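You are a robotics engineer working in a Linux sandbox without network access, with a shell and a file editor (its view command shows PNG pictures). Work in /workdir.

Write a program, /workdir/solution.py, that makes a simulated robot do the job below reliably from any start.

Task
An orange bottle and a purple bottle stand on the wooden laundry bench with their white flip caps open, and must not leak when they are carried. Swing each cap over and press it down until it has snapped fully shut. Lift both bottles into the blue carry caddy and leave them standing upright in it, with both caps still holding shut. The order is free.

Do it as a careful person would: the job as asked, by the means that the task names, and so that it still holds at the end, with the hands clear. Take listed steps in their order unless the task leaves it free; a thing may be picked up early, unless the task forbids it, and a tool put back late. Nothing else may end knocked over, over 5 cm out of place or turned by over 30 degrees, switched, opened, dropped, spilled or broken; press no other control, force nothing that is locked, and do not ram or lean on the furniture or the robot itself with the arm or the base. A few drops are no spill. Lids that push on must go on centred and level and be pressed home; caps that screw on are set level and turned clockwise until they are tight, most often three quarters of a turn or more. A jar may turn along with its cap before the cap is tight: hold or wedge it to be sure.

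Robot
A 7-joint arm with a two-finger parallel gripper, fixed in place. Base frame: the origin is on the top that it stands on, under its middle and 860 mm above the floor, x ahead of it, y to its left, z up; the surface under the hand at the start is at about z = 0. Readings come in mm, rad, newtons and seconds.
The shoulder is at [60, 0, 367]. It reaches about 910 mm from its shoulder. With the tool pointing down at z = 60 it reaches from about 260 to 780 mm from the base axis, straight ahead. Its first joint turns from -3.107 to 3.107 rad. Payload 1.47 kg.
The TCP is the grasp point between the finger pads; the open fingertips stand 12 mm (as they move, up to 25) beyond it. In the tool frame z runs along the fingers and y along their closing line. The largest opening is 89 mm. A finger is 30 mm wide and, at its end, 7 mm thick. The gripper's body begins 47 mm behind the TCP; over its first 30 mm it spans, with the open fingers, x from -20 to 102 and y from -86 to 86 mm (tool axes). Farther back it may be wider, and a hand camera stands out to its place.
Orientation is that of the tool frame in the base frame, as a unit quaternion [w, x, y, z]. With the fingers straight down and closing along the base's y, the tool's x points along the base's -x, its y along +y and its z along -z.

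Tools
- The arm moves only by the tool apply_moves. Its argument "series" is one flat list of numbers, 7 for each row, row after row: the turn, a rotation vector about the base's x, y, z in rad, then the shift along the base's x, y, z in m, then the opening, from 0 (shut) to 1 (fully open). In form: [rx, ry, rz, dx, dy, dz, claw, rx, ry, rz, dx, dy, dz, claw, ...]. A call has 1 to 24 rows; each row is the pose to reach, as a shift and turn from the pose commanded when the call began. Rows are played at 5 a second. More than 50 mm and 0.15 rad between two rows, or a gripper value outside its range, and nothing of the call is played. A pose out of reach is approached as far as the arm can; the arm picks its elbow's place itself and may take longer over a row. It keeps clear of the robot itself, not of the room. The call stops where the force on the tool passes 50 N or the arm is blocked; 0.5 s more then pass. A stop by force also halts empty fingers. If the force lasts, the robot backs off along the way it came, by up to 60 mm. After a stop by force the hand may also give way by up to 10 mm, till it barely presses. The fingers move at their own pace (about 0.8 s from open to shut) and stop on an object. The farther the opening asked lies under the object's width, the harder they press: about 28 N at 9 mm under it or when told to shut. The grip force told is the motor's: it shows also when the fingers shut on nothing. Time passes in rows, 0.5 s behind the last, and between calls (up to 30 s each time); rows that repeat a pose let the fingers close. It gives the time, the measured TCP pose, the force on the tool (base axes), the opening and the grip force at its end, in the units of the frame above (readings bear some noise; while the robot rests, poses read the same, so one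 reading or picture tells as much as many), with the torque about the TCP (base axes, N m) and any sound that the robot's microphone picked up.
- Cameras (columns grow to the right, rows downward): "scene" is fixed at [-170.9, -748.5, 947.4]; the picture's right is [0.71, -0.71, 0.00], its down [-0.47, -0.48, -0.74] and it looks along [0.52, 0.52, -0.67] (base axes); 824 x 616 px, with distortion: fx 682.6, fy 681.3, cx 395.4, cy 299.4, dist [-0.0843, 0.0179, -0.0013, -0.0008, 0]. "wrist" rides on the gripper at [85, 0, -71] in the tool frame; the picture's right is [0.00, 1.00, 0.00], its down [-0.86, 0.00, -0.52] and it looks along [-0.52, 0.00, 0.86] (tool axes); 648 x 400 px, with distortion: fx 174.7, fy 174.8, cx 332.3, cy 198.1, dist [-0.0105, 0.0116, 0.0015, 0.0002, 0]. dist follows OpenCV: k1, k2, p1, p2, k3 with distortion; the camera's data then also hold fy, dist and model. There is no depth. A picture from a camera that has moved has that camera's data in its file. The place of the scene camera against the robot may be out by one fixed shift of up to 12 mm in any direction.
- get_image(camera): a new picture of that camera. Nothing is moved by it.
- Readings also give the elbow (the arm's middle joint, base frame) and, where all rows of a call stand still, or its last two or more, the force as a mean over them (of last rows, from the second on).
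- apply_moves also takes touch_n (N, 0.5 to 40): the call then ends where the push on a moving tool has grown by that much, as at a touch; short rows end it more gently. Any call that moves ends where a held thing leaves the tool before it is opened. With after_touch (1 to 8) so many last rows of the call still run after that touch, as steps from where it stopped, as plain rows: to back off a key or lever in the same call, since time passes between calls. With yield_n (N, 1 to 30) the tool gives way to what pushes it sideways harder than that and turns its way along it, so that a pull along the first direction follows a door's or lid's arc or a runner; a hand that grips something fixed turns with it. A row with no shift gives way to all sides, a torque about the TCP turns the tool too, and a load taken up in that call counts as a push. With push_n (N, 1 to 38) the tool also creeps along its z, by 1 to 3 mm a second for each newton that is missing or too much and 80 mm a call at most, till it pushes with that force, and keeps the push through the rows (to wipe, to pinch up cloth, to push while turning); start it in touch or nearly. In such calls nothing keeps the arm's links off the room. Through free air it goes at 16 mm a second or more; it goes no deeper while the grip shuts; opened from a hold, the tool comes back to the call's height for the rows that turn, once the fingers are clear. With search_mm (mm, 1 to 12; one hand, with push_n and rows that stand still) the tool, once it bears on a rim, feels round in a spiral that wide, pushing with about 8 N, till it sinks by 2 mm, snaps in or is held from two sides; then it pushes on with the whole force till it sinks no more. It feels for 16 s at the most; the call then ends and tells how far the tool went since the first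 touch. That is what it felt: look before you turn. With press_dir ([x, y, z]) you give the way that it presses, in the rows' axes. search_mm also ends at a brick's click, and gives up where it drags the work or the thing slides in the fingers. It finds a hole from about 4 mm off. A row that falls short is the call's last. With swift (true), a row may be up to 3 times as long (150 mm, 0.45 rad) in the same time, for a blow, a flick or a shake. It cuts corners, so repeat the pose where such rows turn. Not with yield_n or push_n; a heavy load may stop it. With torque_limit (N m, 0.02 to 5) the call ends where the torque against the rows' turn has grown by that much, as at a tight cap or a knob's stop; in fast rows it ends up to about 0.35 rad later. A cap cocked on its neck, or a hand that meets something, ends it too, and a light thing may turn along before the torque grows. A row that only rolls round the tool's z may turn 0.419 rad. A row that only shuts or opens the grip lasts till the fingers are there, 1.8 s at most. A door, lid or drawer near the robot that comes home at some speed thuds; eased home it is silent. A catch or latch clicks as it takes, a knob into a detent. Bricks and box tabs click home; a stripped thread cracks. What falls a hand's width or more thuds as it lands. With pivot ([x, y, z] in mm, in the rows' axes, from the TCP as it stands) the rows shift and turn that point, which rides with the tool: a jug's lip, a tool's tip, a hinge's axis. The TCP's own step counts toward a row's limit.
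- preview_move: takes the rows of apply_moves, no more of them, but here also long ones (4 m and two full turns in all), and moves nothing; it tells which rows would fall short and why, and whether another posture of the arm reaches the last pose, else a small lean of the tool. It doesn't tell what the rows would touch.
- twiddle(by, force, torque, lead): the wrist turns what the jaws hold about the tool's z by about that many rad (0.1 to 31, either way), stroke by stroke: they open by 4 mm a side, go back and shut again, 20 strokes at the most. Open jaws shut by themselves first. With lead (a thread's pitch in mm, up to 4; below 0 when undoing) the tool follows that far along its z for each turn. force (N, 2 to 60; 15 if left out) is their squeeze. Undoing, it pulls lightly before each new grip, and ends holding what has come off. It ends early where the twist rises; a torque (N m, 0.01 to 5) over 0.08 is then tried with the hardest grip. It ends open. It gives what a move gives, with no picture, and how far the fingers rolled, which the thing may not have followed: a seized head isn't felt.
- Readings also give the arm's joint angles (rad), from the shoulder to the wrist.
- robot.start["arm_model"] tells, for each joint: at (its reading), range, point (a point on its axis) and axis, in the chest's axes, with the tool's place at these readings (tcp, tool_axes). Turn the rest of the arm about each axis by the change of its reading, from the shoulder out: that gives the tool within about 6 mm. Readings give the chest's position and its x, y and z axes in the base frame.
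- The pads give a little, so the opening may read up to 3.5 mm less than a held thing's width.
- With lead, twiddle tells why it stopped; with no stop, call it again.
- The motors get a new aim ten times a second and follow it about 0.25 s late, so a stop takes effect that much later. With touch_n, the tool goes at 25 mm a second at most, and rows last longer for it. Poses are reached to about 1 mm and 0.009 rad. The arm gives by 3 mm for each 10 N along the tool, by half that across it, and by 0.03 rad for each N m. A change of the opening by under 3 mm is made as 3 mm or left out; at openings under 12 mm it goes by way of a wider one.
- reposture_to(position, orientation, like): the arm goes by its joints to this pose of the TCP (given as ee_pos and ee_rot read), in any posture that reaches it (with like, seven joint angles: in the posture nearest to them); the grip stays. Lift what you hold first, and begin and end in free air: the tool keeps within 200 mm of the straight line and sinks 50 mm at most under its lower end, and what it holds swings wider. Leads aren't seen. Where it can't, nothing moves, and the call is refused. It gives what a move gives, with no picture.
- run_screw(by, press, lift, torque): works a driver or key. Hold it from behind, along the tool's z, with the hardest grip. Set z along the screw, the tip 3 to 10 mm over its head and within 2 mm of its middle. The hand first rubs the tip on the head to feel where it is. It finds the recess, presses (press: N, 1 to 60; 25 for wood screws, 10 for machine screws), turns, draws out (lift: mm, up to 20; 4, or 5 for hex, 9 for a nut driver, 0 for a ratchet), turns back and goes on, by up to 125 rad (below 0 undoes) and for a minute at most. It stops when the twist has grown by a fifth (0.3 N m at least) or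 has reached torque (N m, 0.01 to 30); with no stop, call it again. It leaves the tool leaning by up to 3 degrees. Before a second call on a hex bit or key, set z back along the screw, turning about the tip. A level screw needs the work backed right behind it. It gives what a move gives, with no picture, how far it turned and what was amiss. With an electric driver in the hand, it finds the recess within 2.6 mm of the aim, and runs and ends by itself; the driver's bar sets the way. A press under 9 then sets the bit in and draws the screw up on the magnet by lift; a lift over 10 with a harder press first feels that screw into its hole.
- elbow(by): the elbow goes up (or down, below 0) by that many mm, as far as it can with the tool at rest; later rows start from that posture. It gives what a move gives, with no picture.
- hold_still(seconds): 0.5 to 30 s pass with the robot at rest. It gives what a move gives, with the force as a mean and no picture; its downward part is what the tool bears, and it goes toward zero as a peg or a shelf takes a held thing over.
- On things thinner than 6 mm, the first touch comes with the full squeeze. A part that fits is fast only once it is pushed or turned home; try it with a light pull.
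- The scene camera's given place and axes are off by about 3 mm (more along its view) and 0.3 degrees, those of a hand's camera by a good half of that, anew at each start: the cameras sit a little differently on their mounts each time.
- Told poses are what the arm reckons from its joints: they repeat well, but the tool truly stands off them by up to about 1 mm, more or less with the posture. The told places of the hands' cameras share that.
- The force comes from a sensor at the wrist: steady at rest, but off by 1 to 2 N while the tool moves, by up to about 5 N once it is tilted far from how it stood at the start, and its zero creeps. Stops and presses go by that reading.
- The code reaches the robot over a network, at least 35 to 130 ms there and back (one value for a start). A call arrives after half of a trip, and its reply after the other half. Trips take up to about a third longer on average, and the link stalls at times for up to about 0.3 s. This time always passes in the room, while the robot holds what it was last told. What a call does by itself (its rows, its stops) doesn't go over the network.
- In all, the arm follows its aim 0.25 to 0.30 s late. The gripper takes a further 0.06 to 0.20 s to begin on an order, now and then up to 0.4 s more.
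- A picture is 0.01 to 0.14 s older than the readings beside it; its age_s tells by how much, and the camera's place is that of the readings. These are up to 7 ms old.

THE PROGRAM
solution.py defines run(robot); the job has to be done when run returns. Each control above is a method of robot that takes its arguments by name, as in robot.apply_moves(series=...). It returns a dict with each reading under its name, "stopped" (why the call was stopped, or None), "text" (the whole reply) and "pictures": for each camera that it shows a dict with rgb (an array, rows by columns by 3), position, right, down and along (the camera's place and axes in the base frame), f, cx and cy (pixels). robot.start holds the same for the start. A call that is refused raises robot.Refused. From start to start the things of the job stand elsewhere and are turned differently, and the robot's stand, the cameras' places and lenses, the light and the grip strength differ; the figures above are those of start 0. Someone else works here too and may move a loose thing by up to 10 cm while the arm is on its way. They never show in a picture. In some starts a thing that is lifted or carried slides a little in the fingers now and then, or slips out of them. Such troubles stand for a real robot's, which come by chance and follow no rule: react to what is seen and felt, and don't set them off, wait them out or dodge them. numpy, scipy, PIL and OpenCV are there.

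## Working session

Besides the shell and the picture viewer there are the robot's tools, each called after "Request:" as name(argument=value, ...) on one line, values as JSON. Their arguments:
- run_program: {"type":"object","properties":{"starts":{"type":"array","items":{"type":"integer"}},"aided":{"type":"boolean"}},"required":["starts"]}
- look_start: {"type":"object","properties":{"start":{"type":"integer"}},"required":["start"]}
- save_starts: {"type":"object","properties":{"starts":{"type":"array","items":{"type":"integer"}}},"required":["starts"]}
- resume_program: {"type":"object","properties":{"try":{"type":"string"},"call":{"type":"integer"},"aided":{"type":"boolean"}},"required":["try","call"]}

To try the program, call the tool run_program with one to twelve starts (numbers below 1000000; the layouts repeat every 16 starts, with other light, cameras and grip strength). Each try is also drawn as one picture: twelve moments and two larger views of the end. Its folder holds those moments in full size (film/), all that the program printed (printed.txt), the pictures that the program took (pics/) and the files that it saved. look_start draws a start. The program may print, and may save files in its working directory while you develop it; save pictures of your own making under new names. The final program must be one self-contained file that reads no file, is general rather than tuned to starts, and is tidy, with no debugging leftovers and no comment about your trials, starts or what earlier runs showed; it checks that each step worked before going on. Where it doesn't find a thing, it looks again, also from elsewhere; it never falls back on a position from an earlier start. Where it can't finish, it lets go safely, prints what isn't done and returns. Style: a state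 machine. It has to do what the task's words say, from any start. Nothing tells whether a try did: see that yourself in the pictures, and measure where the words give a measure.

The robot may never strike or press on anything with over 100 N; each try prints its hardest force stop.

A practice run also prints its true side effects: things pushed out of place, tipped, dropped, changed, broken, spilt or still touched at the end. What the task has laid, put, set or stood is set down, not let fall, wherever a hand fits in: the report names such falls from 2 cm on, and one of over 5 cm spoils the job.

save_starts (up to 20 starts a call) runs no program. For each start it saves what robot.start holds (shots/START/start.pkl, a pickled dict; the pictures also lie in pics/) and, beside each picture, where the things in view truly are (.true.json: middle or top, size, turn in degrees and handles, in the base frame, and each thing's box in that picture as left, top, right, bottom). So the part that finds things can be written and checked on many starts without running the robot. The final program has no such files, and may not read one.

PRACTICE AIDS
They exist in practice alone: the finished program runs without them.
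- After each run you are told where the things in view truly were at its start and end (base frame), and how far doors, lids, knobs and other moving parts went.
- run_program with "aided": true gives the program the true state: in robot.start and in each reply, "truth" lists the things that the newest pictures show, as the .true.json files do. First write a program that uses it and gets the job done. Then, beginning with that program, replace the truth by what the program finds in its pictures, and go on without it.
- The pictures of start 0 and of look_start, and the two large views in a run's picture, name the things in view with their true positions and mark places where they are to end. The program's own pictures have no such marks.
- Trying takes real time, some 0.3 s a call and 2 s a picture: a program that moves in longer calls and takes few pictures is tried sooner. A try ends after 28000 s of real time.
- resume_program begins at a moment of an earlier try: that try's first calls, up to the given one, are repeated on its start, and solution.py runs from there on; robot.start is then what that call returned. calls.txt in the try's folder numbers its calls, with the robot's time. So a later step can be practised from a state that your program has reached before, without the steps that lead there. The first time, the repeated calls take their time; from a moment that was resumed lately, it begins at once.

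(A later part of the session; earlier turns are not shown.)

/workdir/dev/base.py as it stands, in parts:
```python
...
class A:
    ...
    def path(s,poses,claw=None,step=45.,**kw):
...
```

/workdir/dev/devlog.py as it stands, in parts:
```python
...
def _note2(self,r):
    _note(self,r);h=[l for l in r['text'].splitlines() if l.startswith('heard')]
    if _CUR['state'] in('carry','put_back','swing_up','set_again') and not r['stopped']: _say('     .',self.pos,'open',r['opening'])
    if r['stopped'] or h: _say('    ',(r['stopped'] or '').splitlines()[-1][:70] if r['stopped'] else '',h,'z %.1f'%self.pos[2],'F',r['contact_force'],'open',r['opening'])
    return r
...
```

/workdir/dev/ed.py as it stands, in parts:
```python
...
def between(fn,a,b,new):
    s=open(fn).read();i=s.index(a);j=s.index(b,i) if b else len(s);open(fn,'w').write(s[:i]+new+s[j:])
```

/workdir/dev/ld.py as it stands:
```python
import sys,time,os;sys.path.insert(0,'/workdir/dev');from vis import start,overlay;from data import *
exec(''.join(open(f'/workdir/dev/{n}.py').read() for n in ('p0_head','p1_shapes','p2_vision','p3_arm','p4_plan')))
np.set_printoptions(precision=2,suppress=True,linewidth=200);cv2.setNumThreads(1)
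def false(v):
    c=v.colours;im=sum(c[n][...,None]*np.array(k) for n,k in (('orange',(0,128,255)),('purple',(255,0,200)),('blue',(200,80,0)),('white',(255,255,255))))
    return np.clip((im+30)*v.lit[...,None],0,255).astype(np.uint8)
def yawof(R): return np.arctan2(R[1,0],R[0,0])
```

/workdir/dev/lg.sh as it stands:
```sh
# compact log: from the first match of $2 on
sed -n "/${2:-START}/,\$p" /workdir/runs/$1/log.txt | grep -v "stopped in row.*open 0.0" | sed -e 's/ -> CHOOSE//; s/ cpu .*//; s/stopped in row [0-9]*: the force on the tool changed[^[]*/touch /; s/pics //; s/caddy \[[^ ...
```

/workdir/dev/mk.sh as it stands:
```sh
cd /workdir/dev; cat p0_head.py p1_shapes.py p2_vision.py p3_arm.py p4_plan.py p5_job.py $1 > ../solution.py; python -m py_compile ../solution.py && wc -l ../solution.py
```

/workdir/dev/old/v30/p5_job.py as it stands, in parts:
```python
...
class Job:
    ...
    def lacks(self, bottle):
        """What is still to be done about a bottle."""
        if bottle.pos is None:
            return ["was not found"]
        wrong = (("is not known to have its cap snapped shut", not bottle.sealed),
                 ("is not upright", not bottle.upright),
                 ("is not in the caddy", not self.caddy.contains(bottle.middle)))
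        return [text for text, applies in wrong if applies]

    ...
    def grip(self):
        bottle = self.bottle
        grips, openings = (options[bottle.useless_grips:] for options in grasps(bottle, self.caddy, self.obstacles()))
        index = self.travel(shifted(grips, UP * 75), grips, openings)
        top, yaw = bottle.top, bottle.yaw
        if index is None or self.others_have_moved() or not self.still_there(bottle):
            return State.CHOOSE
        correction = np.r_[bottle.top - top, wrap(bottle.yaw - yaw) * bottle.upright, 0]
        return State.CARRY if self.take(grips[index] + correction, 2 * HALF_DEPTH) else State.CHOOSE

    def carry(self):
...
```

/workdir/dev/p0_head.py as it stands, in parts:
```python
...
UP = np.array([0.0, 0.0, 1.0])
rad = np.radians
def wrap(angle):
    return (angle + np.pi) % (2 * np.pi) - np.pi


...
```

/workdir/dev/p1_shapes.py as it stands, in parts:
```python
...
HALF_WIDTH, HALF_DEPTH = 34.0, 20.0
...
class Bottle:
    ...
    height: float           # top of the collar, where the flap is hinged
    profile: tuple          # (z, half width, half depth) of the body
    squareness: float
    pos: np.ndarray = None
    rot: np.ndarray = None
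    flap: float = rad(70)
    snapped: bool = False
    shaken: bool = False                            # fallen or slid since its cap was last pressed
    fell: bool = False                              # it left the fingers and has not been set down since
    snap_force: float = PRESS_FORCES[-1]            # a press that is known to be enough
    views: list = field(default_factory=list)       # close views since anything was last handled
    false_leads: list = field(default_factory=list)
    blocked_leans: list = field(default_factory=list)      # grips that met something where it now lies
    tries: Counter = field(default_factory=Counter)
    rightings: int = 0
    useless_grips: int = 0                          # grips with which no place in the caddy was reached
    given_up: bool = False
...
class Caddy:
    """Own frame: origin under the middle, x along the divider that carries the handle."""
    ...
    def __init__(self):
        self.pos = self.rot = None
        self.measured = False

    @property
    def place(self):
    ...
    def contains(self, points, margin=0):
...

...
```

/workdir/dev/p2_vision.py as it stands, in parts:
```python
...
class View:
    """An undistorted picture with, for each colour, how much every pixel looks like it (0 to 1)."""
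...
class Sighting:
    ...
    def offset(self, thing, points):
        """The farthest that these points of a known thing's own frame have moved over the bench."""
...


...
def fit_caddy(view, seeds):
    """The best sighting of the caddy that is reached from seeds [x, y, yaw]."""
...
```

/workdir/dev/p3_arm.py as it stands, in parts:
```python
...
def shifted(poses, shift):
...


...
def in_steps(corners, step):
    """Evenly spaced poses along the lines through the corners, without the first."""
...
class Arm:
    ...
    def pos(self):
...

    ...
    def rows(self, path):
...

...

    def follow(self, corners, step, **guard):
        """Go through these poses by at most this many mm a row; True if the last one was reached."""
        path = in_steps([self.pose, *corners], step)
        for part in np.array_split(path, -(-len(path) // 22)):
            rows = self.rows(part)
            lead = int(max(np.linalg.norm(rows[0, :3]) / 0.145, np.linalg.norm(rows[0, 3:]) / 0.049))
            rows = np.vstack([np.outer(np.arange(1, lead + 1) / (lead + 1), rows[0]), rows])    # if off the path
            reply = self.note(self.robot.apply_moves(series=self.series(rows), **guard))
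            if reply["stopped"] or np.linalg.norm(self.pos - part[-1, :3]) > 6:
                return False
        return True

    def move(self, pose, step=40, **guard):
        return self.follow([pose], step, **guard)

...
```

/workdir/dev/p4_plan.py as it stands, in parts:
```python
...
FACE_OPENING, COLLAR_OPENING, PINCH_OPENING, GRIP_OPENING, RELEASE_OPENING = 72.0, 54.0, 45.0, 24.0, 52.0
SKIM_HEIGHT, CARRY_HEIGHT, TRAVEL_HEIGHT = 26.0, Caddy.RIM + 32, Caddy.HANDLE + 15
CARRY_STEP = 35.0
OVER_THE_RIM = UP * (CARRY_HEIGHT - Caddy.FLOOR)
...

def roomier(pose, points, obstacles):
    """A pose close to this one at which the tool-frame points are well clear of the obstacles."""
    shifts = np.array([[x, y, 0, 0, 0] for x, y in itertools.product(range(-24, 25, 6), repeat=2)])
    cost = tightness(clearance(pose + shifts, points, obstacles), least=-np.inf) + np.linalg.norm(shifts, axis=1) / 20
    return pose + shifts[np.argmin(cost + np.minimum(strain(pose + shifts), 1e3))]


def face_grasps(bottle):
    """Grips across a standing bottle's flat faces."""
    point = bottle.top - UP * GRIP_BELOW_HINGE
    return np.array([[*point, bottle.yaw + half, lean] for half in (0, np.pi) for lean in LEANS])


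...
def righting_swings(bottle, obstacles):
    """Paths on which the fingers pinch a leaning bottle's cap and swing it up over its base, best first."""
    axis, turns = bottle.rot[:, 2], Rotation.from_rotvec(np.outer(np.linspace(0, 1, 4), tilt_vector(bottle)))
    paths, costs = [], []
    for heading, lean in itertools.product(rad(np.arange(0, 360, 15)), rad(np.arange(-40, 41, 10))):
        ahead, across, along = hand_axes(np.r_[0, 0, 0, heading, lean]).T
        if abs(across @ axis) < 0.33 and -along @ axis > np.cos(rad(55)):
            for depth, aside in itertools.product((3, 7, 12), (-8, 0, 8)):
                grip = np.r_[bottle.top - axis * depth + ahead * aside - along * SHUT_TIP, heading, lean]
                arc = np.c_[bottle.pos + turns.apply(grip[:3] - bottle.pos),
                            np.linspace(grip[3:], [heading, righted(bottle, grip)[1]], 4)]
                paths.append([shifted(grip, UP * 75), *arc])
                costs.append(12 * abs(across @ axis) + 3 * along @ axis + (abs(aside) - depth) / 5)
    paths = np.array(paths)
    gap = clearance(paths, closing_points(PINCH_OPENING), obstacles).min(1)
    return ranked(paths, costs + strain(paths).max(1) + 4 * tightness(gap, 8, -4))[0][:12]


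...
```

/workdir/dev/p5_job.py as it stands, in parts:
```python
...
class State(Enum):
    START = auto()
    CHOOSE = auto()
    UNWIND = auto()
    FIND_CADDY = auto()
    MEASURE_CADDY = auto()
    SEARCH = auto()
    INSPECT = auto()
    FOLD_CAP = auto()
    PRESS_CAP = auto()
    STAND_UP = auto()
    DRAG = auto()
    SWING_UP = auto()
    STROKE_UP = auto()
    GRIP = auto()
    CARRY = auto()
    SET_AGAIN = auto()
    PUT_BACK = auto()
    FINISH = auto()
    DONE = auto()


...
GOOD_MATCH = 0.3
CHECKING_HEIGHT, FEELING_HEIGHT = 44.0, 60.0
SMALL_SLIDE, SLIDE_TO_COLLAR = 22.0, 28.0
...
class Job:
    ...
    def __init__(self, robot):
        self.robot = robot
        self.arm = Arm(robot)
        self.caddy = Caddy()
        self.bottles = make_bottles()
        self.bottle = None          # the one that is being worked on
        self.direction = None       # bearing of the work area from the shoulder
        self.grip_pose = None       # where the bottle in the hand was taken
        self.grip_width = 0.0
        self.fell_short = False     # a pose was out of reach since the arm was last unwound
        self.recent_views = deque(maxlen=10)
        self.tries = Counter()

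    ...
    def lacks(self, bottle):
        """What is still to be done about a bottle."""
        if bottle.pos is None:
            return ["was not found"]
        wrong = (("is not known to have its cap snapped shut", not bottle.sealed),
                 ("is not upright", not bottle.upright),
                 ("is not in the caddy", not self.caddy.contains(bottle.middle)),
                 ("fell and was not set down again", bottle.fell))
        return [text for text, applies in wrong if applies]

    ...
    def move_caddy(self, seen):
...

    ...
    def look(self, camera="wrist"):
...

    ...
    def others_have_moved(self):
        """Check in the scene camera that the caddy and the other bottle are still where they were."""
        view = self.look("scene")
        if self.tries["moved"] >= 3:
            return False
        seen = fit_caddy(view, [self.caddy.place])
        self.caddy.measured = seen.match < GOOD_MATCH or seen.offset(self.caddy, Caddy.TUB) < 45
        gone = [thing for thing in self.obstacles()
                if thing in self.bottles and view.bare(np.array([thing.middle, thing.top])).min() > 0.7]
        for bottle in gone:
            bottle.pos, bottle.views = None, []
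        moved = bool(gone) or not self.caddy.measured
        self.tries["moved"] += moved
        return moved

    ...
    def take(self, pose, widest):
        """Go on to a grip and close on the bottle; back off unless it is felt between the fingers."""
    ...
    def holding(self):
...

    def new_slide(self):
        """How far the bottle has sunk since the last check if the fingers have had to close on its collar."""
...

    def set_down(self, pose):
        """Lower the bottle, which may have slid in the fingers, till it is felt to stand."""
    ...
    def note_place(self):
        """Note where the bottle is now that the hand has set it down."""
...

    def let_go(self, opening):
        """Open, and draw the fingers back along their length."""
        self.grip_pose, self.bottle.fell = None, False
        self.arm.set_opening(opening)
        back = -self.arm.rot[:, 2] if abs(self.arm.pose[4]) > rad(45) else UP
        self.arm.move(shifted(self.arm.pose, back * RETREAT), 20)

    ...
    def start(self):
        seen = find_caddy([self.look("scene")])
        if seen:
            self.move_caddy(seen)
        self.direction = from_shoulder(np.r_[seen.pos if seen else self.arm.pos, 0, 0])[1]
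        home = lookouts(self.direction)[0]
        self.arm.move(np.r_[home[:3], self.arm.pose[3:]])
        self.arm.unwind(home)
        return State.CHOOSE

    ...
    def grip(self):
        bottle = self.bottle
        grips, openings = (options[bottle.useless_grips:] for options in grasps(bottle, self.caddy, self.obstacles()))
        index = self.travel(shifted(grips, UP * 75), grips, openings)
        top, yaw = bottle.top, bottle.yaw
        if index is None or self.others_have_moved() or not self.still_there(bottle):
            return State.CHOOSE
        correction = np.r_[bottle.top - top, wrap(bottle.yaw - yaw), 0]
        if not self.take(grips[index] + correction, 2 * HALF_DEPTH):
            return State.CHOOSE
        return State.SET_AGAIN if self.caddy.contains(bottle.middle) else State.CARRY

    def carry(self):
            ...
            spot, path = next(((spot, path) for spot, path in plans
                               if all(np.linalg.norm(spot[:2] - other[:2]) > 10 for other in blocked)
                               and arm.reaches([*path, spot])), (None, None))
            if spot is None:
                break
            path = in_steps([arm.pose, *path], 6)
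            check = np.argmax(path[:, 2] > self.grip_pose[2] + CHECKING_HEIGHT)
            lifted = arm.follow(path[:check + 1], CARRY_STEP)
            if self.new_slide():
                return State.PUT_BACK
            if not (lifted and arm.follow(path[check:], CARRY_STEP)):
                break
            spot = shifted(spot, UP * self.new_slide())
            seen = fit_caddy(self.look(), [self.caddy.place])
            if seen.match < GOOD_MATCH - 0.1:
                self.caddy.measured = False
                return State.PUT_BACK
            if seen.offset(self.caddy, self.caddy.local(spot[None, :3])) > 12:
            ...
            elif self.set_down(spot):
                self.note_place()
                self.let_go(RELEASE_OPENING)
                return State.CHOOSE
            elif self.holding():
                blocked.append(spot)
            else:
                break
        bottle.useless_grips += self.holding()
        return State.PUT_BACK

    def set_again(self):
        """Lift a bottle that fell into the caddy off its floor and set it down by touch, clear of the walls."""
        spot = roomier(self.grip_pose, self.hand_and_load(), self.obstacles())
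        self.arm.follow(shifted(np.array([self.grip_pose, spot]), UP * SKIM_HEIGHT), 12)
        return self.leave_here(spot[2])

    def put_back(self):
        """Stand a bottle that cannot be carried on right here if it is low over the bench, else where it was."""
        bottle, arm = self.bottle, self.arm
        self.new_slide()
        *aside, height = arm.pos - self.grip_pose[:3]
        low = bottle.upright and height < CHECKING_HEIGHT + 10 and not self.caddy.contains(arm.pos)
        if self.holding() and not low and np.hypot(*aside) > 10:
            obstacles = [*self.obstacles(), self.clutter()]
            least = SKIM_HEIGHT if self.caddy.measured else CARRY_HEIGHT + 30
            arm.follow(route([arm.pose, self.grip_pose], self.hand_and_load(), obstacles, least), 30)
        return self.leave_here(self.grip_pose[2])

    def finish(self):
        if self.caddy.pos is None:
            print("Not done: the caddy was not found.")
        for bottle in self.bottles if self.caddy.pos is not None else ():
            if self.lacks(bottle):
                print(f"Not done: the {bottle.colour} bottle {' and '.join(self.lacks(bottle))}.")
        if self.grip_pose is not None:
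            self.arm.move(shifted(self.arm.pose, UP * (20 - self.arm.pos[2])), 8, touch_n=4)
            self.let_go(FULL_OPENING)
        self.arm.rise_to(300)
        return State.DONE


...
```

```bash
cd /workdir; for s in 92 93 94 95 96 97; do echo "== $s"; sh dev/lg.sh 034_start$s "===" | grep  "===\|SWING\|STROKE\|SET_AG\|GRIP\|held\|STAND\|PUT_B" | sed -e 's/flap [0-9]* //; s/ err.*\]//' | cut -c1-105 | head -32; done
```

```text
== 92
78.7 === DROP purple [703.3 74. 207.3] -> [792.0, 78.0, 24.0] tilt 90
90.5 STAND_UP lean 35 purple [792.5 79.9 28.1] yaw 95 TIP84 S -2
106.3 GRIP [18, 19] lean 30 orange [377.6 88. 66. ] yaw 53 up S -1 -> CARRY
115.0 === DROP orange [702.9 -49.8 181.9] -> [702.0, -51.0, 70.0] tilt 0
160.0 GRIP [25, 26] lean 30 orange [703.2 -49.7 70. ] yaw 46 up S 1 -> SET_AGAIN
166.3 SET_AGAIN lean 30 orange [703. -55.8 70. ] yaw 46 up S 1
180.1 === TIP orange 67 -> [682.0, -38.0, 71.0] tilt 23
209.0 SWING_UP [31] lean -26 orange [730.1 -55.6 79.6] yaw -133 TIP18 S 2
242.0 === TIP orange 64 -> [722.0, -38.0, 71.0] tilt 25
269.6 SWING_UP [38] lean -31 orange [763.3 -59.5 76.5] yaw -143 TIP16 S -0
== 93
70.1 === DROP orange [789.2 9.5 184.3] -> [788.0, 6.0, 71.0] tilt 2
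107.6 GRIP [17, 18] lean 30 orange [788.5 9.3 70. ] yaw 144 up S 6 -> SET_AGAIN
113.9 SET_AGAIN lean 30 orange [788.6 10. 70. ] yaw 144 up S 6
126.0 === TIP orange 70 -> [808.0, 27.0, 71.0] tilt 24
150.2 SWING_UP [23] lean 34 orange [794.8 -19.5 83.5] yaw 144 TIP19 S -0
170.2 === no tip path
190.9 GRIP [28, 29] lean -20 purple [313.9 20. 61. ] yaw -142 up S 1 -> CARRY
201.5 === DROP purple [ 799.7 -113.3 169.7] -> [805.0, -106.0, 66.0] tilt 2
242.9 GRIP [35, 36] lean 40 purple [ 806.5 -107.5 65. ] yaw 54 up S 7 -> SET_AGAIN
249.3 SET_AGAIN lean 40 purple [ 806.8 -107.8 65. ] yaw 54 up S 7
261.4 === TIP purple 76 -> [807.0, -108.0, 65.0] tilt 0
293.0 GRIP [42, 43] lean 30 purple [ 807.3 -108.9 65. ] yaw 45 up S -2 -> SET_AGAIN
299.4 SET_AGAIN lean 30 purple [ 801.3 -108.8 65. ] yaw 45 up S -2
311.7 === TIP purple 79 -> [853.0, -124.0, 24.0] tilt 90
317.1 STAND_UP lean 35 purple [ 854. -120.8 28.1] yaw 76 TIP84 S 1
== 94
74.8 === DROP orange [749.6 72.9 180.2] -> [749.0, 77.0, 70.0] tilt 0
109.5 GRIP [17, 18] lean 20 orange [749.8 78.9 70. ] yaw -28 up S 0 -> SET_AGAIN
111.2 stopped in row 3: the held thing left the tool; the commanded pose is z 173.1 F [0.2, -0.6, 1.4] op
112.0 stopped in row 1: the held thing left the tool; the commanded pose is z 195.0 F [0.2, -0.7, 1.3] op
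115.0 SET_AGAIN lean 20 orange [746.1 76.6 66. ] yaw 0 up S 28
152.8 GRIP [24, 25] lean -20 purple [462.7 -73. 61. ] yaw -36 up S -2 -> CARRY
160.2 === DROP purple [761.4 -48.8 186.6] -> [728.0, -42.0, 67.0] tilt 24
189.0 SWING_UP [30] lean 20 purple [727.2 -42.6 77.5] yaw -99 TIP27 S -9
213.3 SWING_UP [32] lean 30 purple [727. -42. 73.] yaw -110 TIP27 S -14
232.4 STROKE_UP [34] lean -0 purple [746.9 -53.9 75.6] yaw -121 TIP27 S -18
266.8 GRIP [38, 39] lean -20 purple [757.8 -41.5 65. ] yaw 80 up S 11 -> SET_AGAIN
273.3 SET_AGAIN lean -20 purple [752.1 -47.8 65. ] yaw 80 up S 11
289.6 === TIP purple 55 -> [727.0, -37.0, 66.0] tilt 25
295.6 SWING_UP lean 35 purple [728.6 -39. 64.6] yaw -122 TIP31 S -9
301.8 SWING_UP lean 0 purple [728.6 -39. 64.6] yaw -122 TIP31 S -9
304.6 STROKE_UP [44] lean 0 purple [728.6 -39. 64.6] yaw -122 TIP31 S -9
307.7 SWING_UP lean 35 purple [724.7 -37.5 66. ] yaw -122 TIP25 S -9
307.7 SWING_UP lean 35 purple [724.7 -37.5 66. ] yaw -122 TIP25 S -9
311.4 STROKE_UP [46] lean -0 purple [724.7 -37.5 66. ] yaw -122 TIP25 S -9
314.9 SWING_UP lean -0 purple [726.3 -35.4 65.4] yaw -120 TIP28 S -7
314.9 SWING_UP lean -0 purple [726.3 -35.4 65.4] yaw -120 TIP28 S -7
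320.3 STROKE_UP [48] lean -0 purple [726.3 -35.4 65.4] yaw -120 TIP28 S -7
323.3 SWING_UP lean 35 purple [723. -38.1 66. ] yaw -124 TIP25 S -11
323.3 SWING_UP lean 35 purple [723. -38.1 66. ] yaw -124 TIP25 S -11
327.1 STROKE_UP [50] lean -0 purple [723. -38.1 66. ] yaw -124 TIP25 S -11
348.4 GRIP [53, 54] lean -20 orange [751.9 70.2 70. ] yaw -24 up S 4 -> SET_AGAIN
354.4 SET_AGAIN lean -20 orange [746.6 76.1 70. ] yaw -24 up S 4
370.4 === TIP orange 61 -> [730.0, 51.0, 71.0] tilt 25
400.6 SWING_UP [59] lean 16 orange [762. 76. 77.4] yaw -29 TIP15 S -1
406.5 STAND_UP lean 35 orange [776.8 60.7 26.2] yaw -66 TIP88 S -0
== 95
82.3 === DROP purple [692.4 52.1 201.1] -> [666.0, 79.0, 67.0] tilt 24
115.3 SWING_UP [17] lean -3 purple [673.1 57.6 65. ] yaw -164 up S -4
145.2 === TIP purple 55 -> [663.0, 77.0, 67.0] tilt 23
172.3 SWING_UP [24] lean 4 purple [674.7 48.8 65. ] yaw -153 up S 7
207.8 === TIP purple 58 -> [670.0, 62.0, 65.0] tilt 1
239.4 GRIP [32, 33] lean 20 purple [669.8 61.1 65. ] yaw -145 up S 7 -> SET_AGAIN
246.0 SET_AGAIN lean 20 purple [688.5 60.9 65. ] yaw -145 up S 7
264.4 GRIP [36, 37] lean -20 orange [ 232.8 -103.2 66. ] yaw 160 up S -1 -> CARRY
274.2 === DROP orange [708.4 -55.7 190.9] -> [708.0, -59.0, 70.0] tilt 0
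317.9 GRIP [43, 44] lean -20 orange [708.1 -57.4 70. ] yaw 101 up S 1 -> SET_AGAIN
324.4 SET_AGAIN lean -20 orange [709.2 -57.1 70. ] yaw 101 up S 1
340.0 === TIP orange 52 -> [681.0, -62.0, 71.0] tilt 23
368.9 SWING_UP [49] lean 17 orange [710.9 -69.2 70. ] yaw -84 up S -4
403.1 === TIP orange 67 -> [688.0, -66.0, 70.0] tilt 29
433.0 SWING_UP [56] lean 12 orange [723.5 -80.3 70. ] yaw -86 up S -2
== 96
74.6 === DROP purple [ 454.6 -404.8 207. ] -> [457.0, -402.0, 65.0] tilt 0
130.3 GRIP [18, 19] lean -20 purple [ 456.1 -403.4 65. ] yaw -107 up S 7 -> SET_AGAIN
136.6 SET_AGAIN lean -20 purple [ 456.2 -410.5 65. ] yaw -107 up S 7
157.5 === TIP purple 73 -> [420.0, -405.0, 61.0] tilt 42
267.3 SWING_UP lean -0 purple [ 422.6 -405.6 55.9] yaw -87 TIP49 -4
267.3 SWING_UP lean -0 purple [ 422.6 -405.6 55.9] yaw -87 TIP49 -4
288.7 STROKE_UP [49] lean 0 purple [ 443.6 -404.4 56. ] yaw -87 TIP45 -4
293.3 STAND_UP lean 0 purple [ 450.9 -415. 24. ] yaw -92 TIP90 6
309.2 GRIP [53, 54] lean -20 orange [ 173.1 -187.4 66. ] yaw 162 up S -1 -> CARRY
320.1 === DROP orange [ 537.6 -470.9 186.2] -> [537.0, -470.0, 70.0] tilt 0
364.4 GRIP [60, 61] lean 40 orange [ 537.6 -470.8 70. ] yaw -122 up S 1 -> SET_AGAIN
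370.8 SET_AGAIN lean 40 orange [ 536.9 -470.9 70. ] yaw -122 up S 1
374.1 === no tip
== 97
72.6 === DROP orange [597.1 78.3 184.1] -> [598.0, 79.0, 70.0] tilt 0
113.9 GRIP [17, 18] lean -20 orange [596.9 78.6 70. ] yaw -125 up S -1 -> SET_AGAIN
119.9 SET_AGAIN lean -20 orange [596.5 79.1 70. ] yaw -125 up S -1
133.8 === TIP orange 82 -> [626.0, 65.0, 71.0] tilt 28
162.0 SWING_UP [23] lean 44 orange [568. 61.1 70. ] yaw 61 up S 5
194.0 === TIP orange 61 -> [610.0, 67.0, 70.0] tilt 31
223.3 SWING_UP [30] lean 53 orange [553.1 68.3 70. ] yaw 49 up S 8
261.2 GRIP [35, 36] lean -20 purple [280. -99.3 61. ] yaw -58 up S 5 -> CARRY
269.6 === DROP purple [597.1 -33.9 171. ] -> [591.0, -20.0, 65.0] tilt 0
320.3 GRIP [44, 45] lean -10 purple [592.1 -20.2 65. ] yaw -51 up S -2 -> SET_AGAIN
326.4 SET_AGAIN lean -10 purple [593.5 -32.7 65. ] yaw -51 up S -2
340.8 === TIP purple 67 -> [593.0, -32.0, 65.0] tilt 0
390.8 GRIP [55, 56] lean -10 purple [593.8 -32. 65. ] yaw -47 up S 2 -> SET_AGAIN
393.0 stopped in row 1: the held thing left the tool; the commanded pose is z 161.5 F [-0.4, 0.1, 0.7] op
396.1 SET_AGAIN lean -10 purple [594.7 -34.9 61. ] yaw 0 up S 49
433.2 GRIP [61, 62] lean -20 purple [590.6 -37.2 65. ] yaw -52 up S -2 -> SET_AGAIN
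439.3 SET_AGAIN lean -20 purple [591.1 -42.7 65. ] yaw -52 up S -2
452.4 === TIP purple 70 -> [651.0, -31.0, 24.0] tilt 90
457.2 STAND_UP lean -0 purple [653.1 -30. 24. ] yaw 95 TIP90 S 0
```

```bash
cd /workdir; sh dev/lg.sh 034_start96 "=== DROP purple" | grep -v "^[0-9.]* \. " | sed -n '1,48p' | cut -c1-120
```

```text
74.6 === DROP purple [ 454.6 -404.8 207. ] -> [457.0, -402.0, 65.0] tilt 0
80.4 MEASURE_CADDY [14] lean 30 cerr [ 1.3 -0.9] -1.1 purple [ 449.1 -410.1 61. ] yaw 1 flap 0 up S err [-7.9 -8.1] -64
82.4 unwind REFUSED it found no way there; nothing moved
88.6 UNWIND lean 30 purple [ 449.1 -410.1 61. ] yaw 1 flap 0 up S err [-7.9 -8.1] -64
91.2 INSPECT [15] lean 20 purple [ 456.6 -402.1 65. ] yaw 59 flap 0 up S err [-0.4 -0.1] -6
102.2 FOLD_CAP [16] lean 0 purple [ 456.6 -401.4 65. ] yaw 68 flap 0 up S err [-0.4 0.6] 3 -> PRESS_CAP
114.6 UNWIND lean 30 purple [ 456.6 -401.4 65. ] yaw 68 flap 0 up S err [-0.4 0.6] 3
116.5 INSPECT [17] lean 20 purple [ 457.6 -403.4 65. ] yaw -118 flap 0 up S err [ 1.6 -2.4] -4
130.3 GRIP [18, 19] lean -20 purple [ 456.1 -403.4 65. ] yaw -107 flap 0 up S err [ 0.1 -2.4] 7 -> SET_AGAIN
133.6 touch z 102.0 F [-0.1, 0.3, -1.8] open 39.6
136.6 SET_AGAIN lean -20 purple [ 456.2 -410.5 65. ] yaw -107 flap 0 up S err [ 0.2 -9.5] 7
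143.0 UNWIND lean 0 purple [ 456.2 -410.5 65. ] yaw -107 flap 0 up S err [ 0.2 -9.5] 7
144.8 INSPECT [20] lean -0 purple [ 456.2 -408.5 65. ] yaw 38 flap 0 up S err [-0.8 -0.5] -28
157.5 === TIP purple 73 -> [420.0, -405.0, 61.0] tilt 42
161.8 INSPECT [22] lean 20 purple [ 392.5 -408.2 65. ] yaw 79 flap 0 up S err [-27.5 -3.2] -18
163.8 INSPECT [23] lean 20 purple [ 410.9 -405.2 64.3] yaw -86 flap 0 TIP32 S err [-9.1 -0.2] -3
165.9 INSPECT [24] lean -0 purple [ 395. -406.5 65. ] yaw 89 flap 0 up S err [-25. -1.5] -8
172.2 FOLD_CAP [25] lean 15 purple [ 395. -406.5 65. ] yaw 89 flap 0 up S err [-25. -1.5] -8
176.2 INSPECT [26] lean 20 purple [ 412.2 -406.8 64.6] yaw -88 flap 0 TIP31 S err [-7.8 -1.8] -5
178.4 INSPECT [27] lean -0 purple [ 391.8 -405.2 65. ] yaw 73 flap 0 up S err [-28.2 -0.2] -24
184.6 FOLD_CAP [28] lean 15 purple [ 391.8 -405.2 65. ] yaw 73 flap 0 up S err [-28.2 -0.2] -24
188.8 INSPECT [29] lean 0 purple [ 418.6 -405.7 61.7] yaw -88 flap 0 TIP39 S err [-1.4 -0.7] -5
191.0 INSPECT [30] lean 0 purple [ 394.9 -406.1 65. ] yaw 100 flap 0 up S err [-25.1 -1.1] 3
197.7 FOLD_CAP [31] lean -0 purple [ 394.9 -406.1 65. ] yaw 100 flap 0 up S err [-25.1 -1.1] 3
201.3 INSPECT [32] lean 20 purple [ 412. -407.1 64.6] yaw -90 flap 0 TIP31 S err [-8. -2.1] -7
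203.5 INSPECT [33] lean -0 purple [ 393.4 -405.9 65. ] yaw 84 flap 0 up S err [-26.6 -0.9] -13
208.0 FOLD_CAP [34] lean 15 purple [ 393.4 -405.9 65. ] yaw 84 flap 0 up S err [-26.6 -0.9] -13
209.7 INSPECT [35] lean 0 purple [ 417.7 -407.2 61.7] yaw -90 flap 0 TIP39 S err [-2.3 -2.2] -7
211.8 INSPECT [36] lean 0 purple [ 395.1 -405.9 65. ] yaw 90 flap 0 up S err [-24.9 -0.9] -7
218.1 FOLD_CAP [37] lean 0 purple [ 395.1 -405.9 65. ] yaw 90 flap 0 up S err [-24.9 -0.9] -7
221.2 INSPECT [38] lean 20 purple [ 419.4 -404.7 60. ] yaw -88 flap 0 TIP42 S err [-0.6 0.3] -5
223.7 INSPECT [39] lean -0 purple [ 394.3 -406.7 65. ] yaw 90 flap 0 up S err [-25.7 -1.7] -7
230.0 FOLD_CAP [40] lean -0 purple [ 394.3 -406.7 65. ] yaw 90 flap 0 up S err [-25.7 -1.7] -7
233.4 INSPECT [41] lean 0 purple [ 418.1 -407.5 61.4] yaw -91 flap 0 TIP39 S err [-1.9 -2.5] -8
235.6 INSPECT [42] lean 0 purple [ 395.1 -406.5 65. ] yaw 103 flap 0 up S err [-24.9 -1.5] 6
242.1 FOLD_CAP [43] lean -0 purple [ 395.1 -406.5 65. ] yaw 103 flap 0 up S err [-24.9 -1.5] 6
245.6 INSPECT [44] lean 20 purple [ 421. -406.3 58.8] yaw -90 flap 0 TIP44 S err [ 1. -1.3] -7
247.9 INSPECT [45] lean -0 purple [ 395.3 -405.7 65. ] yaw 81 flap 0 up S err [-24.7 -0.7] -16
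257.5 FOLD_CAP [46] lean 15 purple [ 393.1 -407.2 65. ] yaw 76 flap 0 up S err [-26.9 -2.2] -21 -> PRESS_CAP
262.9 PRESS_CAP lean 15 purple [ 393.1 -407.2 65. ] yaw 76 flap 0 up err [-26.9 -2.2] -21
264.4 INSPECT [47] lean 0 purple [ 421. -405.7 61. ] yaw -86 flap 0 TIP40 err [-2. -0.7] -3
267.3 INSPECT [48] lean -0 purple [ 422.6 -405.6 55.9] yaw -87 flap 0 TIP49 err [-0.4 -0.6] -4
267.3 reach index None of 0
267.3 SWING_UP lean -0 purple [ 422.6 -405.6 55.9] yaw -87 flap 0 TIP49 err [-0.4 -0.6] -4
267.3 reach index None of 0
267.3 SWING_UP lean -0 purple [ 422.6 -405.6 55.9] yaw -87 flap 0 TIP49 err [-0.4 -0.6] -4
288.7 STROKE_UP [49] lean 0 purple [ 443.6 -404.4 56. ] yaw -87 flap 0 TIP45 err [20.6 0.6] -4
290.9 INSPECT [50] lean 20 purple [ 451.8 -410.6 24. ] yaw -103 flap 0 TIP90 err [2.8 0.4] -5
```

```bash
cd /workdir; cat > dev/ev_m.py <<'E'
exec(open('/workdir/dev/ld.py').read())
import pickle,glob
from multiprocessing import Pool
def one(d):
    try: L=pickle.load(open(d+'/log.pkl','rb'))
    except Exception: return None
    o=[];prev=None;moves=[];t=0
    for i,l in enumerate(L):
        T=l['truth'].get('carry caddy')
        if not T: continue
        c=np.array(T['centre'][:2])
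        if prev is not None and np.linalg.norm(c-prev)>12: moves.append((i,l['tag'],(c-prev).tolist()))
        prev=c
        if l['cam']!='scene' or l['caddy'][0] is None: continue
        t0=time.process_time()
        s=fit_caddy(View(l['pic'],False),[np.r_[l['caddy'][0][:2],yawof(l['caddy'][1])]]);t=time.process_time()-t0
        o.append((l['tag'][:4],*(s.pos[:2]-c).round().astype(int).tolist(),round(float(np.degrees(wrap(2*(yawof(s.rot)-rad(T['yaw'])))/2)),1),round(s.match,2)))
    return d[-11:],moves,o,round(t,2)
ds=sorted(glob.glob('/workdir/runs/02[34]_*')+glob.glob('/workdir/runs/030_*'))
with Pool(6) as p:
    for r in p.map(one,ds):
        if r: print(r[0],r[1] or '',' '.join('%s(%d,%d,%.1f|%.2f)'%x for x in r[2][:5]),r[3])
E
OPENBLAS_NUM_THREADS=1 python dev/ev_m.py
```

```text
023_start29  sear(-2,4,-0.4|0.97) sear(-2,4,-0.4|0.97) grip(-2,5,-0.7|0.97) stan(-2,5,-0.7|0.97) stan(-2,4,-0.4|0.97) 0.13
023_start43  sear(-14,2,-0.3|0.94) sear(-14,2,-0.3|0.94) grip(-14,2,-0.3|0.92) grip(-14,3,-0.9|0.86) grip(-13,3,-0.6|0.87) 0.13
023_start45  sear(19,16,-0.1|0.86) sear(19,16,-0.1|0.86) grip(18,16,-0.1|0.84) grip(19,16,-0.7|0.79) 0.14
023_start47  sear(2,11,0.2|0.84) sear(2,11,0.2|0.84) grip(3,13,0.2|0.66) grip(2,13,0.2|0.72) 0.13
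023_start48  sear(21,14,-0.3|0.87) sear(21,14,-0.3|0.87) grip(20,14,0.0|0.85) grip(21,16,0.3|0.83) 0.13
023_start53  sear(-3,8,0.9|0.89) sear(-3,8,0.9|0.89) grip(-3,8,0.9|0.88) grip(-3,8,0.9|0.88) grip(-1,8,1.4|0.88) 0.13
023_start55 [(14, 'carry', [17.0, 1.0])] sear(3,16,-0.2|0.96) sear(3,16,0.1|0.96) grip(3,16,-0.2|0.94) grip(3,17,0.8|0.92) 0.13
023_start61  sear(-7,7,-0.1|0.99) sear(-7,7,-0.1|0.99) grip(-7,7,-0.1|0.97) grip(-7,7,-0.1|0.97) 0.13
024_start49  sear(-6,7,0.2|0.77) sear(-6,7,0.2|0.77) grip(-6,7,0.2|0.77) grip(-6,7,0.2|0.75) 0.14
024_start50  sear(-8,12,-1.1|0.91) sear(-8,12,-1.1|0.91) grip(-8,12,-1.1|0.90) grip(-8,12,-1.1|0.86) 0.13
024_start51  sear(11,6,-0.3|0.86) sear(11,6,-0.3|0.86) grip(10,5,-0.6|0.86) grip(10,5,-0.6|0.83) 0.13
024_start52  sear(6,8,-0.7|0.95) sear(6,8,-0.7|0.95) grip(6,10,-0.4|0.94) grip(5,8,-0.4|0.94) grip(6,10,-0.4|0.95) 0.14
024_start54  sear(2,16,-0.6|0.89) sear(2,16,-0.6|0.89) grip(2,16,-0.6|0.88) grip(3,16,-0.6|0.89) grip(3,15,-0.9|0.88) 0.13
024_start55  sear(3,17,0.1|0.96) sear(3,17,0.1|0.96) grip(3,17,0.1|0.94) sear(3,17,0.1|0.94) grip(3,17,0.1|0.94) 0.12
024_start56  sear(-5,12,0.0|0.89) sear(-5,12,0.0|0.89) grip(-5,12,0.0|0.89) grip(-5,12,0.0|0.88) grip(-5,12,0.0|0.88) 0.13
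024_start57  sear(6,8,-0.4|0.89) sear(6,8,-0.4|0.89) grip(6,8,-0.4|0.89) grip(5,8,-0.1|0.86) 0.13
024_start58  sear(6,13,0.6|0.94) sear(6,13,0.6|0.94) grip(7,11,0.0|0.92) grip(6,13,0.6|0.92) 0.13
024_start60  sear(-7,0,-0.6|0.83) sear(-7,0,-0.6|0.83) grip(-4,0,-0.6|0.85) grip(-8,0,0.0|0.84) 0.13
030_start80  sear(0,-5,0.9|0.86) sear(0,-5,0.9|0.86) grip(0,-5,0.9|0.85) grip(0,-6,0.0|0.83) 0.12
030_start81  sear(-2,16,0.7|0.81) sear(-2,16,0.7|0.81) grip(-2,16,0.7|0.81) grip(0,15,-0.4|0.81) 0.15
030_start82  sear(1,15,0.3|0.94) sear(1,15,0.3|0.94) grip(1,15,0.3|0.94) grip(1,15,0.3|0.88) 0.13
030_start83  sear(-8,9,0.0|0.94) sear(-8,9,0.0|0.94) grip(-10,9,0.0|0.94) grip(-8,9,0.0|0.89) 0.12
030_start84  sear(18,16,-0.4|0.93) sear(18,16,-0.4|0.93) grip(18,16,-0.4|0.90) grip(16,15,0.0|0.84) 0.13
030_start85  sear(-10,12,-0.3|0.88) sear(-10,12,-0.3|0.88) grip(-10,12,-0.3|0.88) grip(-10,11,0.3|0.87) 0.12
030_start86  sear(3,2,0.0|0.84) sear(3,2,0.0|0.84) grip(3,2,0.0|0.88) grip(3,3,0.0|0.87) grip(-1,3,-0.3|0.87) 0.12
030_start87  sear(10,-1,-0.1|0.92) sear(10,-1,-0.1|0.92) grip(10,0,0.2|0.84) grip(10,0,-0.1|0.82) 0.12
030_start88  sear(-1,-2,0.0|0.91) sear(-1,-2,0.0|0.91) grip(-1,-2,0.0|0.91) grip(-1,-2,0.0|0.88) grip(-1,-2,0.0|0.89) 0.12
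030_start89  sear(22,0,-0.4|0.87) sear(23,0,-0.1|0.88) grip(23,-1,-0.1|0.75) grip(23,-1,-0.1|0.82) 0.13
030_start90  sear(-1,-1,-0.3|0.92) sear(-1,-1,-0.3|0.92) grip(-2,0,0.3|0.93) grip(-1,-1,-0.3|0.92) grip(-2,0,0.3|0.92) 0.13
030_start91  sear(-2,5,0.0|0.96) sear(-2,5,0.0|0.96) grip(-2,5,0.0|0.96) grip(-2,5,0.0|0.96) grip(-2,5,0.0|0.88) 0.12
```

```bash
cd /workdir/dev; cat > /tmp/e.py <<'E'
import sys;sys.path.insert(0,'/workdir/dev');from ed import *
f='p1_shapes.py'
sub(f,"# it left the fingers and has not been set down since","# it left the fingers on its last carry")
sub(f,"""        self.measured = False
""","""        self.measured = False
        self.in_scene = None        # how the scene camera saw it when it was measured
""")
f='p3_arm.py'
between(f,"    def follow(self","            rows = self.rows(part)",'''    def play(self, path, **guard):
        """Go through these poses, one a row; True if the last one was reached."""
        for part in np.split(path, range(len(path) % 22 or 22, len(path), 22)):
''')
sub(f,"    def move(self, pose",'''    def follow(self, corners, step, **guard):
        return self.play(in_steps([self.pose, *corners], step), **guard)

    def move(self, pose''')
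f='p4_plan.py'
between(f,"def roomier","def face_grasps","")
sub(f,"abs(across @ axis) < 0.33","abs(across @ axis) < 0.27")
sub(f,"costs.append(12 * abs(across @ axis)","costs.append(30 * abs(across @ axis)")
sub(f,"CARRY_STEP = 35.0","CARRY_STEP = 36.0")
f='p5_job.py'
sub(f,"    SET_AGAIN = auto()\n","")
between(f,"    def set_again","    def put_back","")
sub(f,"""        if not self.take(grips[index] + correction, 2 * HALF_DEPTH):
            return State.CHOOSE
        return State.SET_AGAIN if self.caddy.contains(bottle.middle) else State.CARRY
""","""        return State.CARRY if self.take(grips[index] + correction, 2 * HALF_DEPTH) else State.CHOOSE
""")
sub(f,"""not self.caddy.contains(bottle.middle)),
                 ("fell and was not set down again", bottle.fell))""","not self.caddy.contains(bottle.middle)))")
sub(f,"self.grip_pose, self.bottle.fell = None, False","self.grip_pose = None")
sub(f,"CHECKING_HEIGHT, FEELING_HEIGHT = 44.0, 60.0","CHECKING_HEIGHT, FEELING_HEIGHT = 44.0, 42.0")
sub(f,"""        if self.tries["moved"] >= 3:
            return False
        seen = fit_caddy(view, [self.caddy.place])
        self.caddy.measured = seen.match < GOOD_MATCH or seen.offset(self.caddy, Caddy.TUB) < 45
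""","""        if self.tries["moved"] >= 5:
            return False
        seen = fit_caddy(view, [self.caddy.place])
        self.caddy.measured = seen.match < GOOD_MATCH or seen.offset(self.caddy.in_scene, Caddy.TUB) < 15
""")
sub(f,"""                self.move_caddy(seen)
        return State.CHOOSE

    def search""","""                self.move_caddy(seen)
                self.caddy.in_scene = fit_caddy(self.look("scene"), [self.caddy.place])
        return State.CHOOSE

    def search""")
between(f,"            if self.new_slide():\n                return State.PUT_BACK","        bottle.useless_grips +=",'''            if self.new_slide() or lifted and self.others_have_moved():
                return State.PUT_BACK
            descent = in_steps([path[-1], shifted(spot, UP * FEELING_HEIGHT)], CARRY_STEP)
            if not (lifted and arm.play(np.vstack([in_steps(path[check:], CARRY_STEP), path[-1], descent]))):
                break
            if self.set_down(shifted(spot, UP * self.new_slide())):
                self.note_place()
                self.let_go(RELEASE_OPENING)
                bottle.fell = False
                return State.CHOOSE
            if not self.holding():
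                break
            blocked.append(spot)
''')
sub(f,"""{' and '.join(self.lacks(bottle))}.")
""","""{' and '.join(self.lacks(bottle))}.")
            elif bottle.fell:
                print(f"Not done as asked: the {bottle.colour} bottle fell into the caddy instead of being set down.")
""")
E
python /tmp/e.py; sed -i "s/,'set_again')/)/" devlog.py; cd ..; sh dev/mk.sh devlog.py; awk 'length>120' dev/p?_*.py; sed -n '/def carry(self/,/def finish/p' dev/p5_job.py; sed -n '/def play/,/def move/p' dev/p3_arm.py
```

```text
1600 ../solution.py
    def carry(self):
        bottle, arm = self.bottle, self.arm
        clutter, blocked = self.clutter(), []
        for _ in range(3):
            plans = carry_plans(bottle, self.grip_pose, arm.pose, self.hand_and_load(), self.caddy, self.obstacles(),
                                clutter)
            spot, path = next(((spot, path) for spot, path in plans
                               if all(np.linalg.norm(spot[:2] - other[:2]) > 10 for other in blocked)
                               and arm.reaches([*path, spot])), (None, None))
            if spot is None:
                break
            path = in_steps([arm.pose, *path], 6)
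            check = np.argmax(path[:, 2] > self.grip_pose[2] + CHECKING_HEIGHT)
            lifted = arm.follow(path[:check + 1], CARRY_STEP)
            if self.new_slide() or lifted and self.others_have_moved():
                return State.PUT_BACK
            descent = in_steps([path[-1], shifted(spot, UP * FEELING_HEIGHT)], CARRY_STEP)
            if not (lifted and arm.play(np.vstack([in_steps(path[check:], CARRY_STEP), path[-1], descent]))):
                break
            if self.set_down(shifted(spot, UP * self.new_slide())):
                self.note_place()
                self.let_go(RELEASE_OPENING)
                bottle.fell = False
                return State.CHOOSE
            if not self.holding():
                break
            blocked.append(spot)
        bottle.useless_grips += self.holding()
        return State.PUT_BACK

    def put_back(self):
        """Stand a bottle that cannot be carried on right here if it is low over the bench, else where it was."""
        bottle, arm = self.bottle, self.arm
        self.new_slide()
        *aside, height = arm.pos - self.grip_pose[:3]
        low = bottle.upright and height < CHECKING_HEIGHT + 10 and not self.caddy.contains(arm.pos)
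        if self.holding() and not low and np.hypot(*aside) > 10:
            obstacles = [*self.obstacles(), self.clutter()]
            least = SKIM_HEIGHT if self.caddy.measured else CARRY_HEIGHT + 30
            arm.follow(route([arm.pose, self.grip_pose], self.hand_and_load(), obstacles, least), 30)
        return self.leave_here(self.grip_pose[2])

    def finish(self):
    def play(self, path, **guard):
        """Go through these poses, one a row; True if the last one was reached."""
        for part in np.split(path, range(len(path) % 22 or 22, len(path), 22)):
            rows = self.rows(part)
            lead = int(max(np.linalg.norm(rows[0, :3]) / 0.145, np.linalg.norm(rows[0, 3:]) / 0.049))
            rows = np.vstack([np.outer(np.arange(1, lead + 1) / (lead + 1), rows[0]), rows])    # if off the path
            reply = self.note(self.robot.apply_moves(series=self.series(rows), **guard))
            if reply["stopped"] or np.linalg.norm(self.pos - part[-1, :3]) > 6:
                return False
        return True

    def follow(self, corners, step, **guard):
        return self.play(in_steps([self.pose, *corners], step), **guard)

    def move(self, pose, step=40, **guard):
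```

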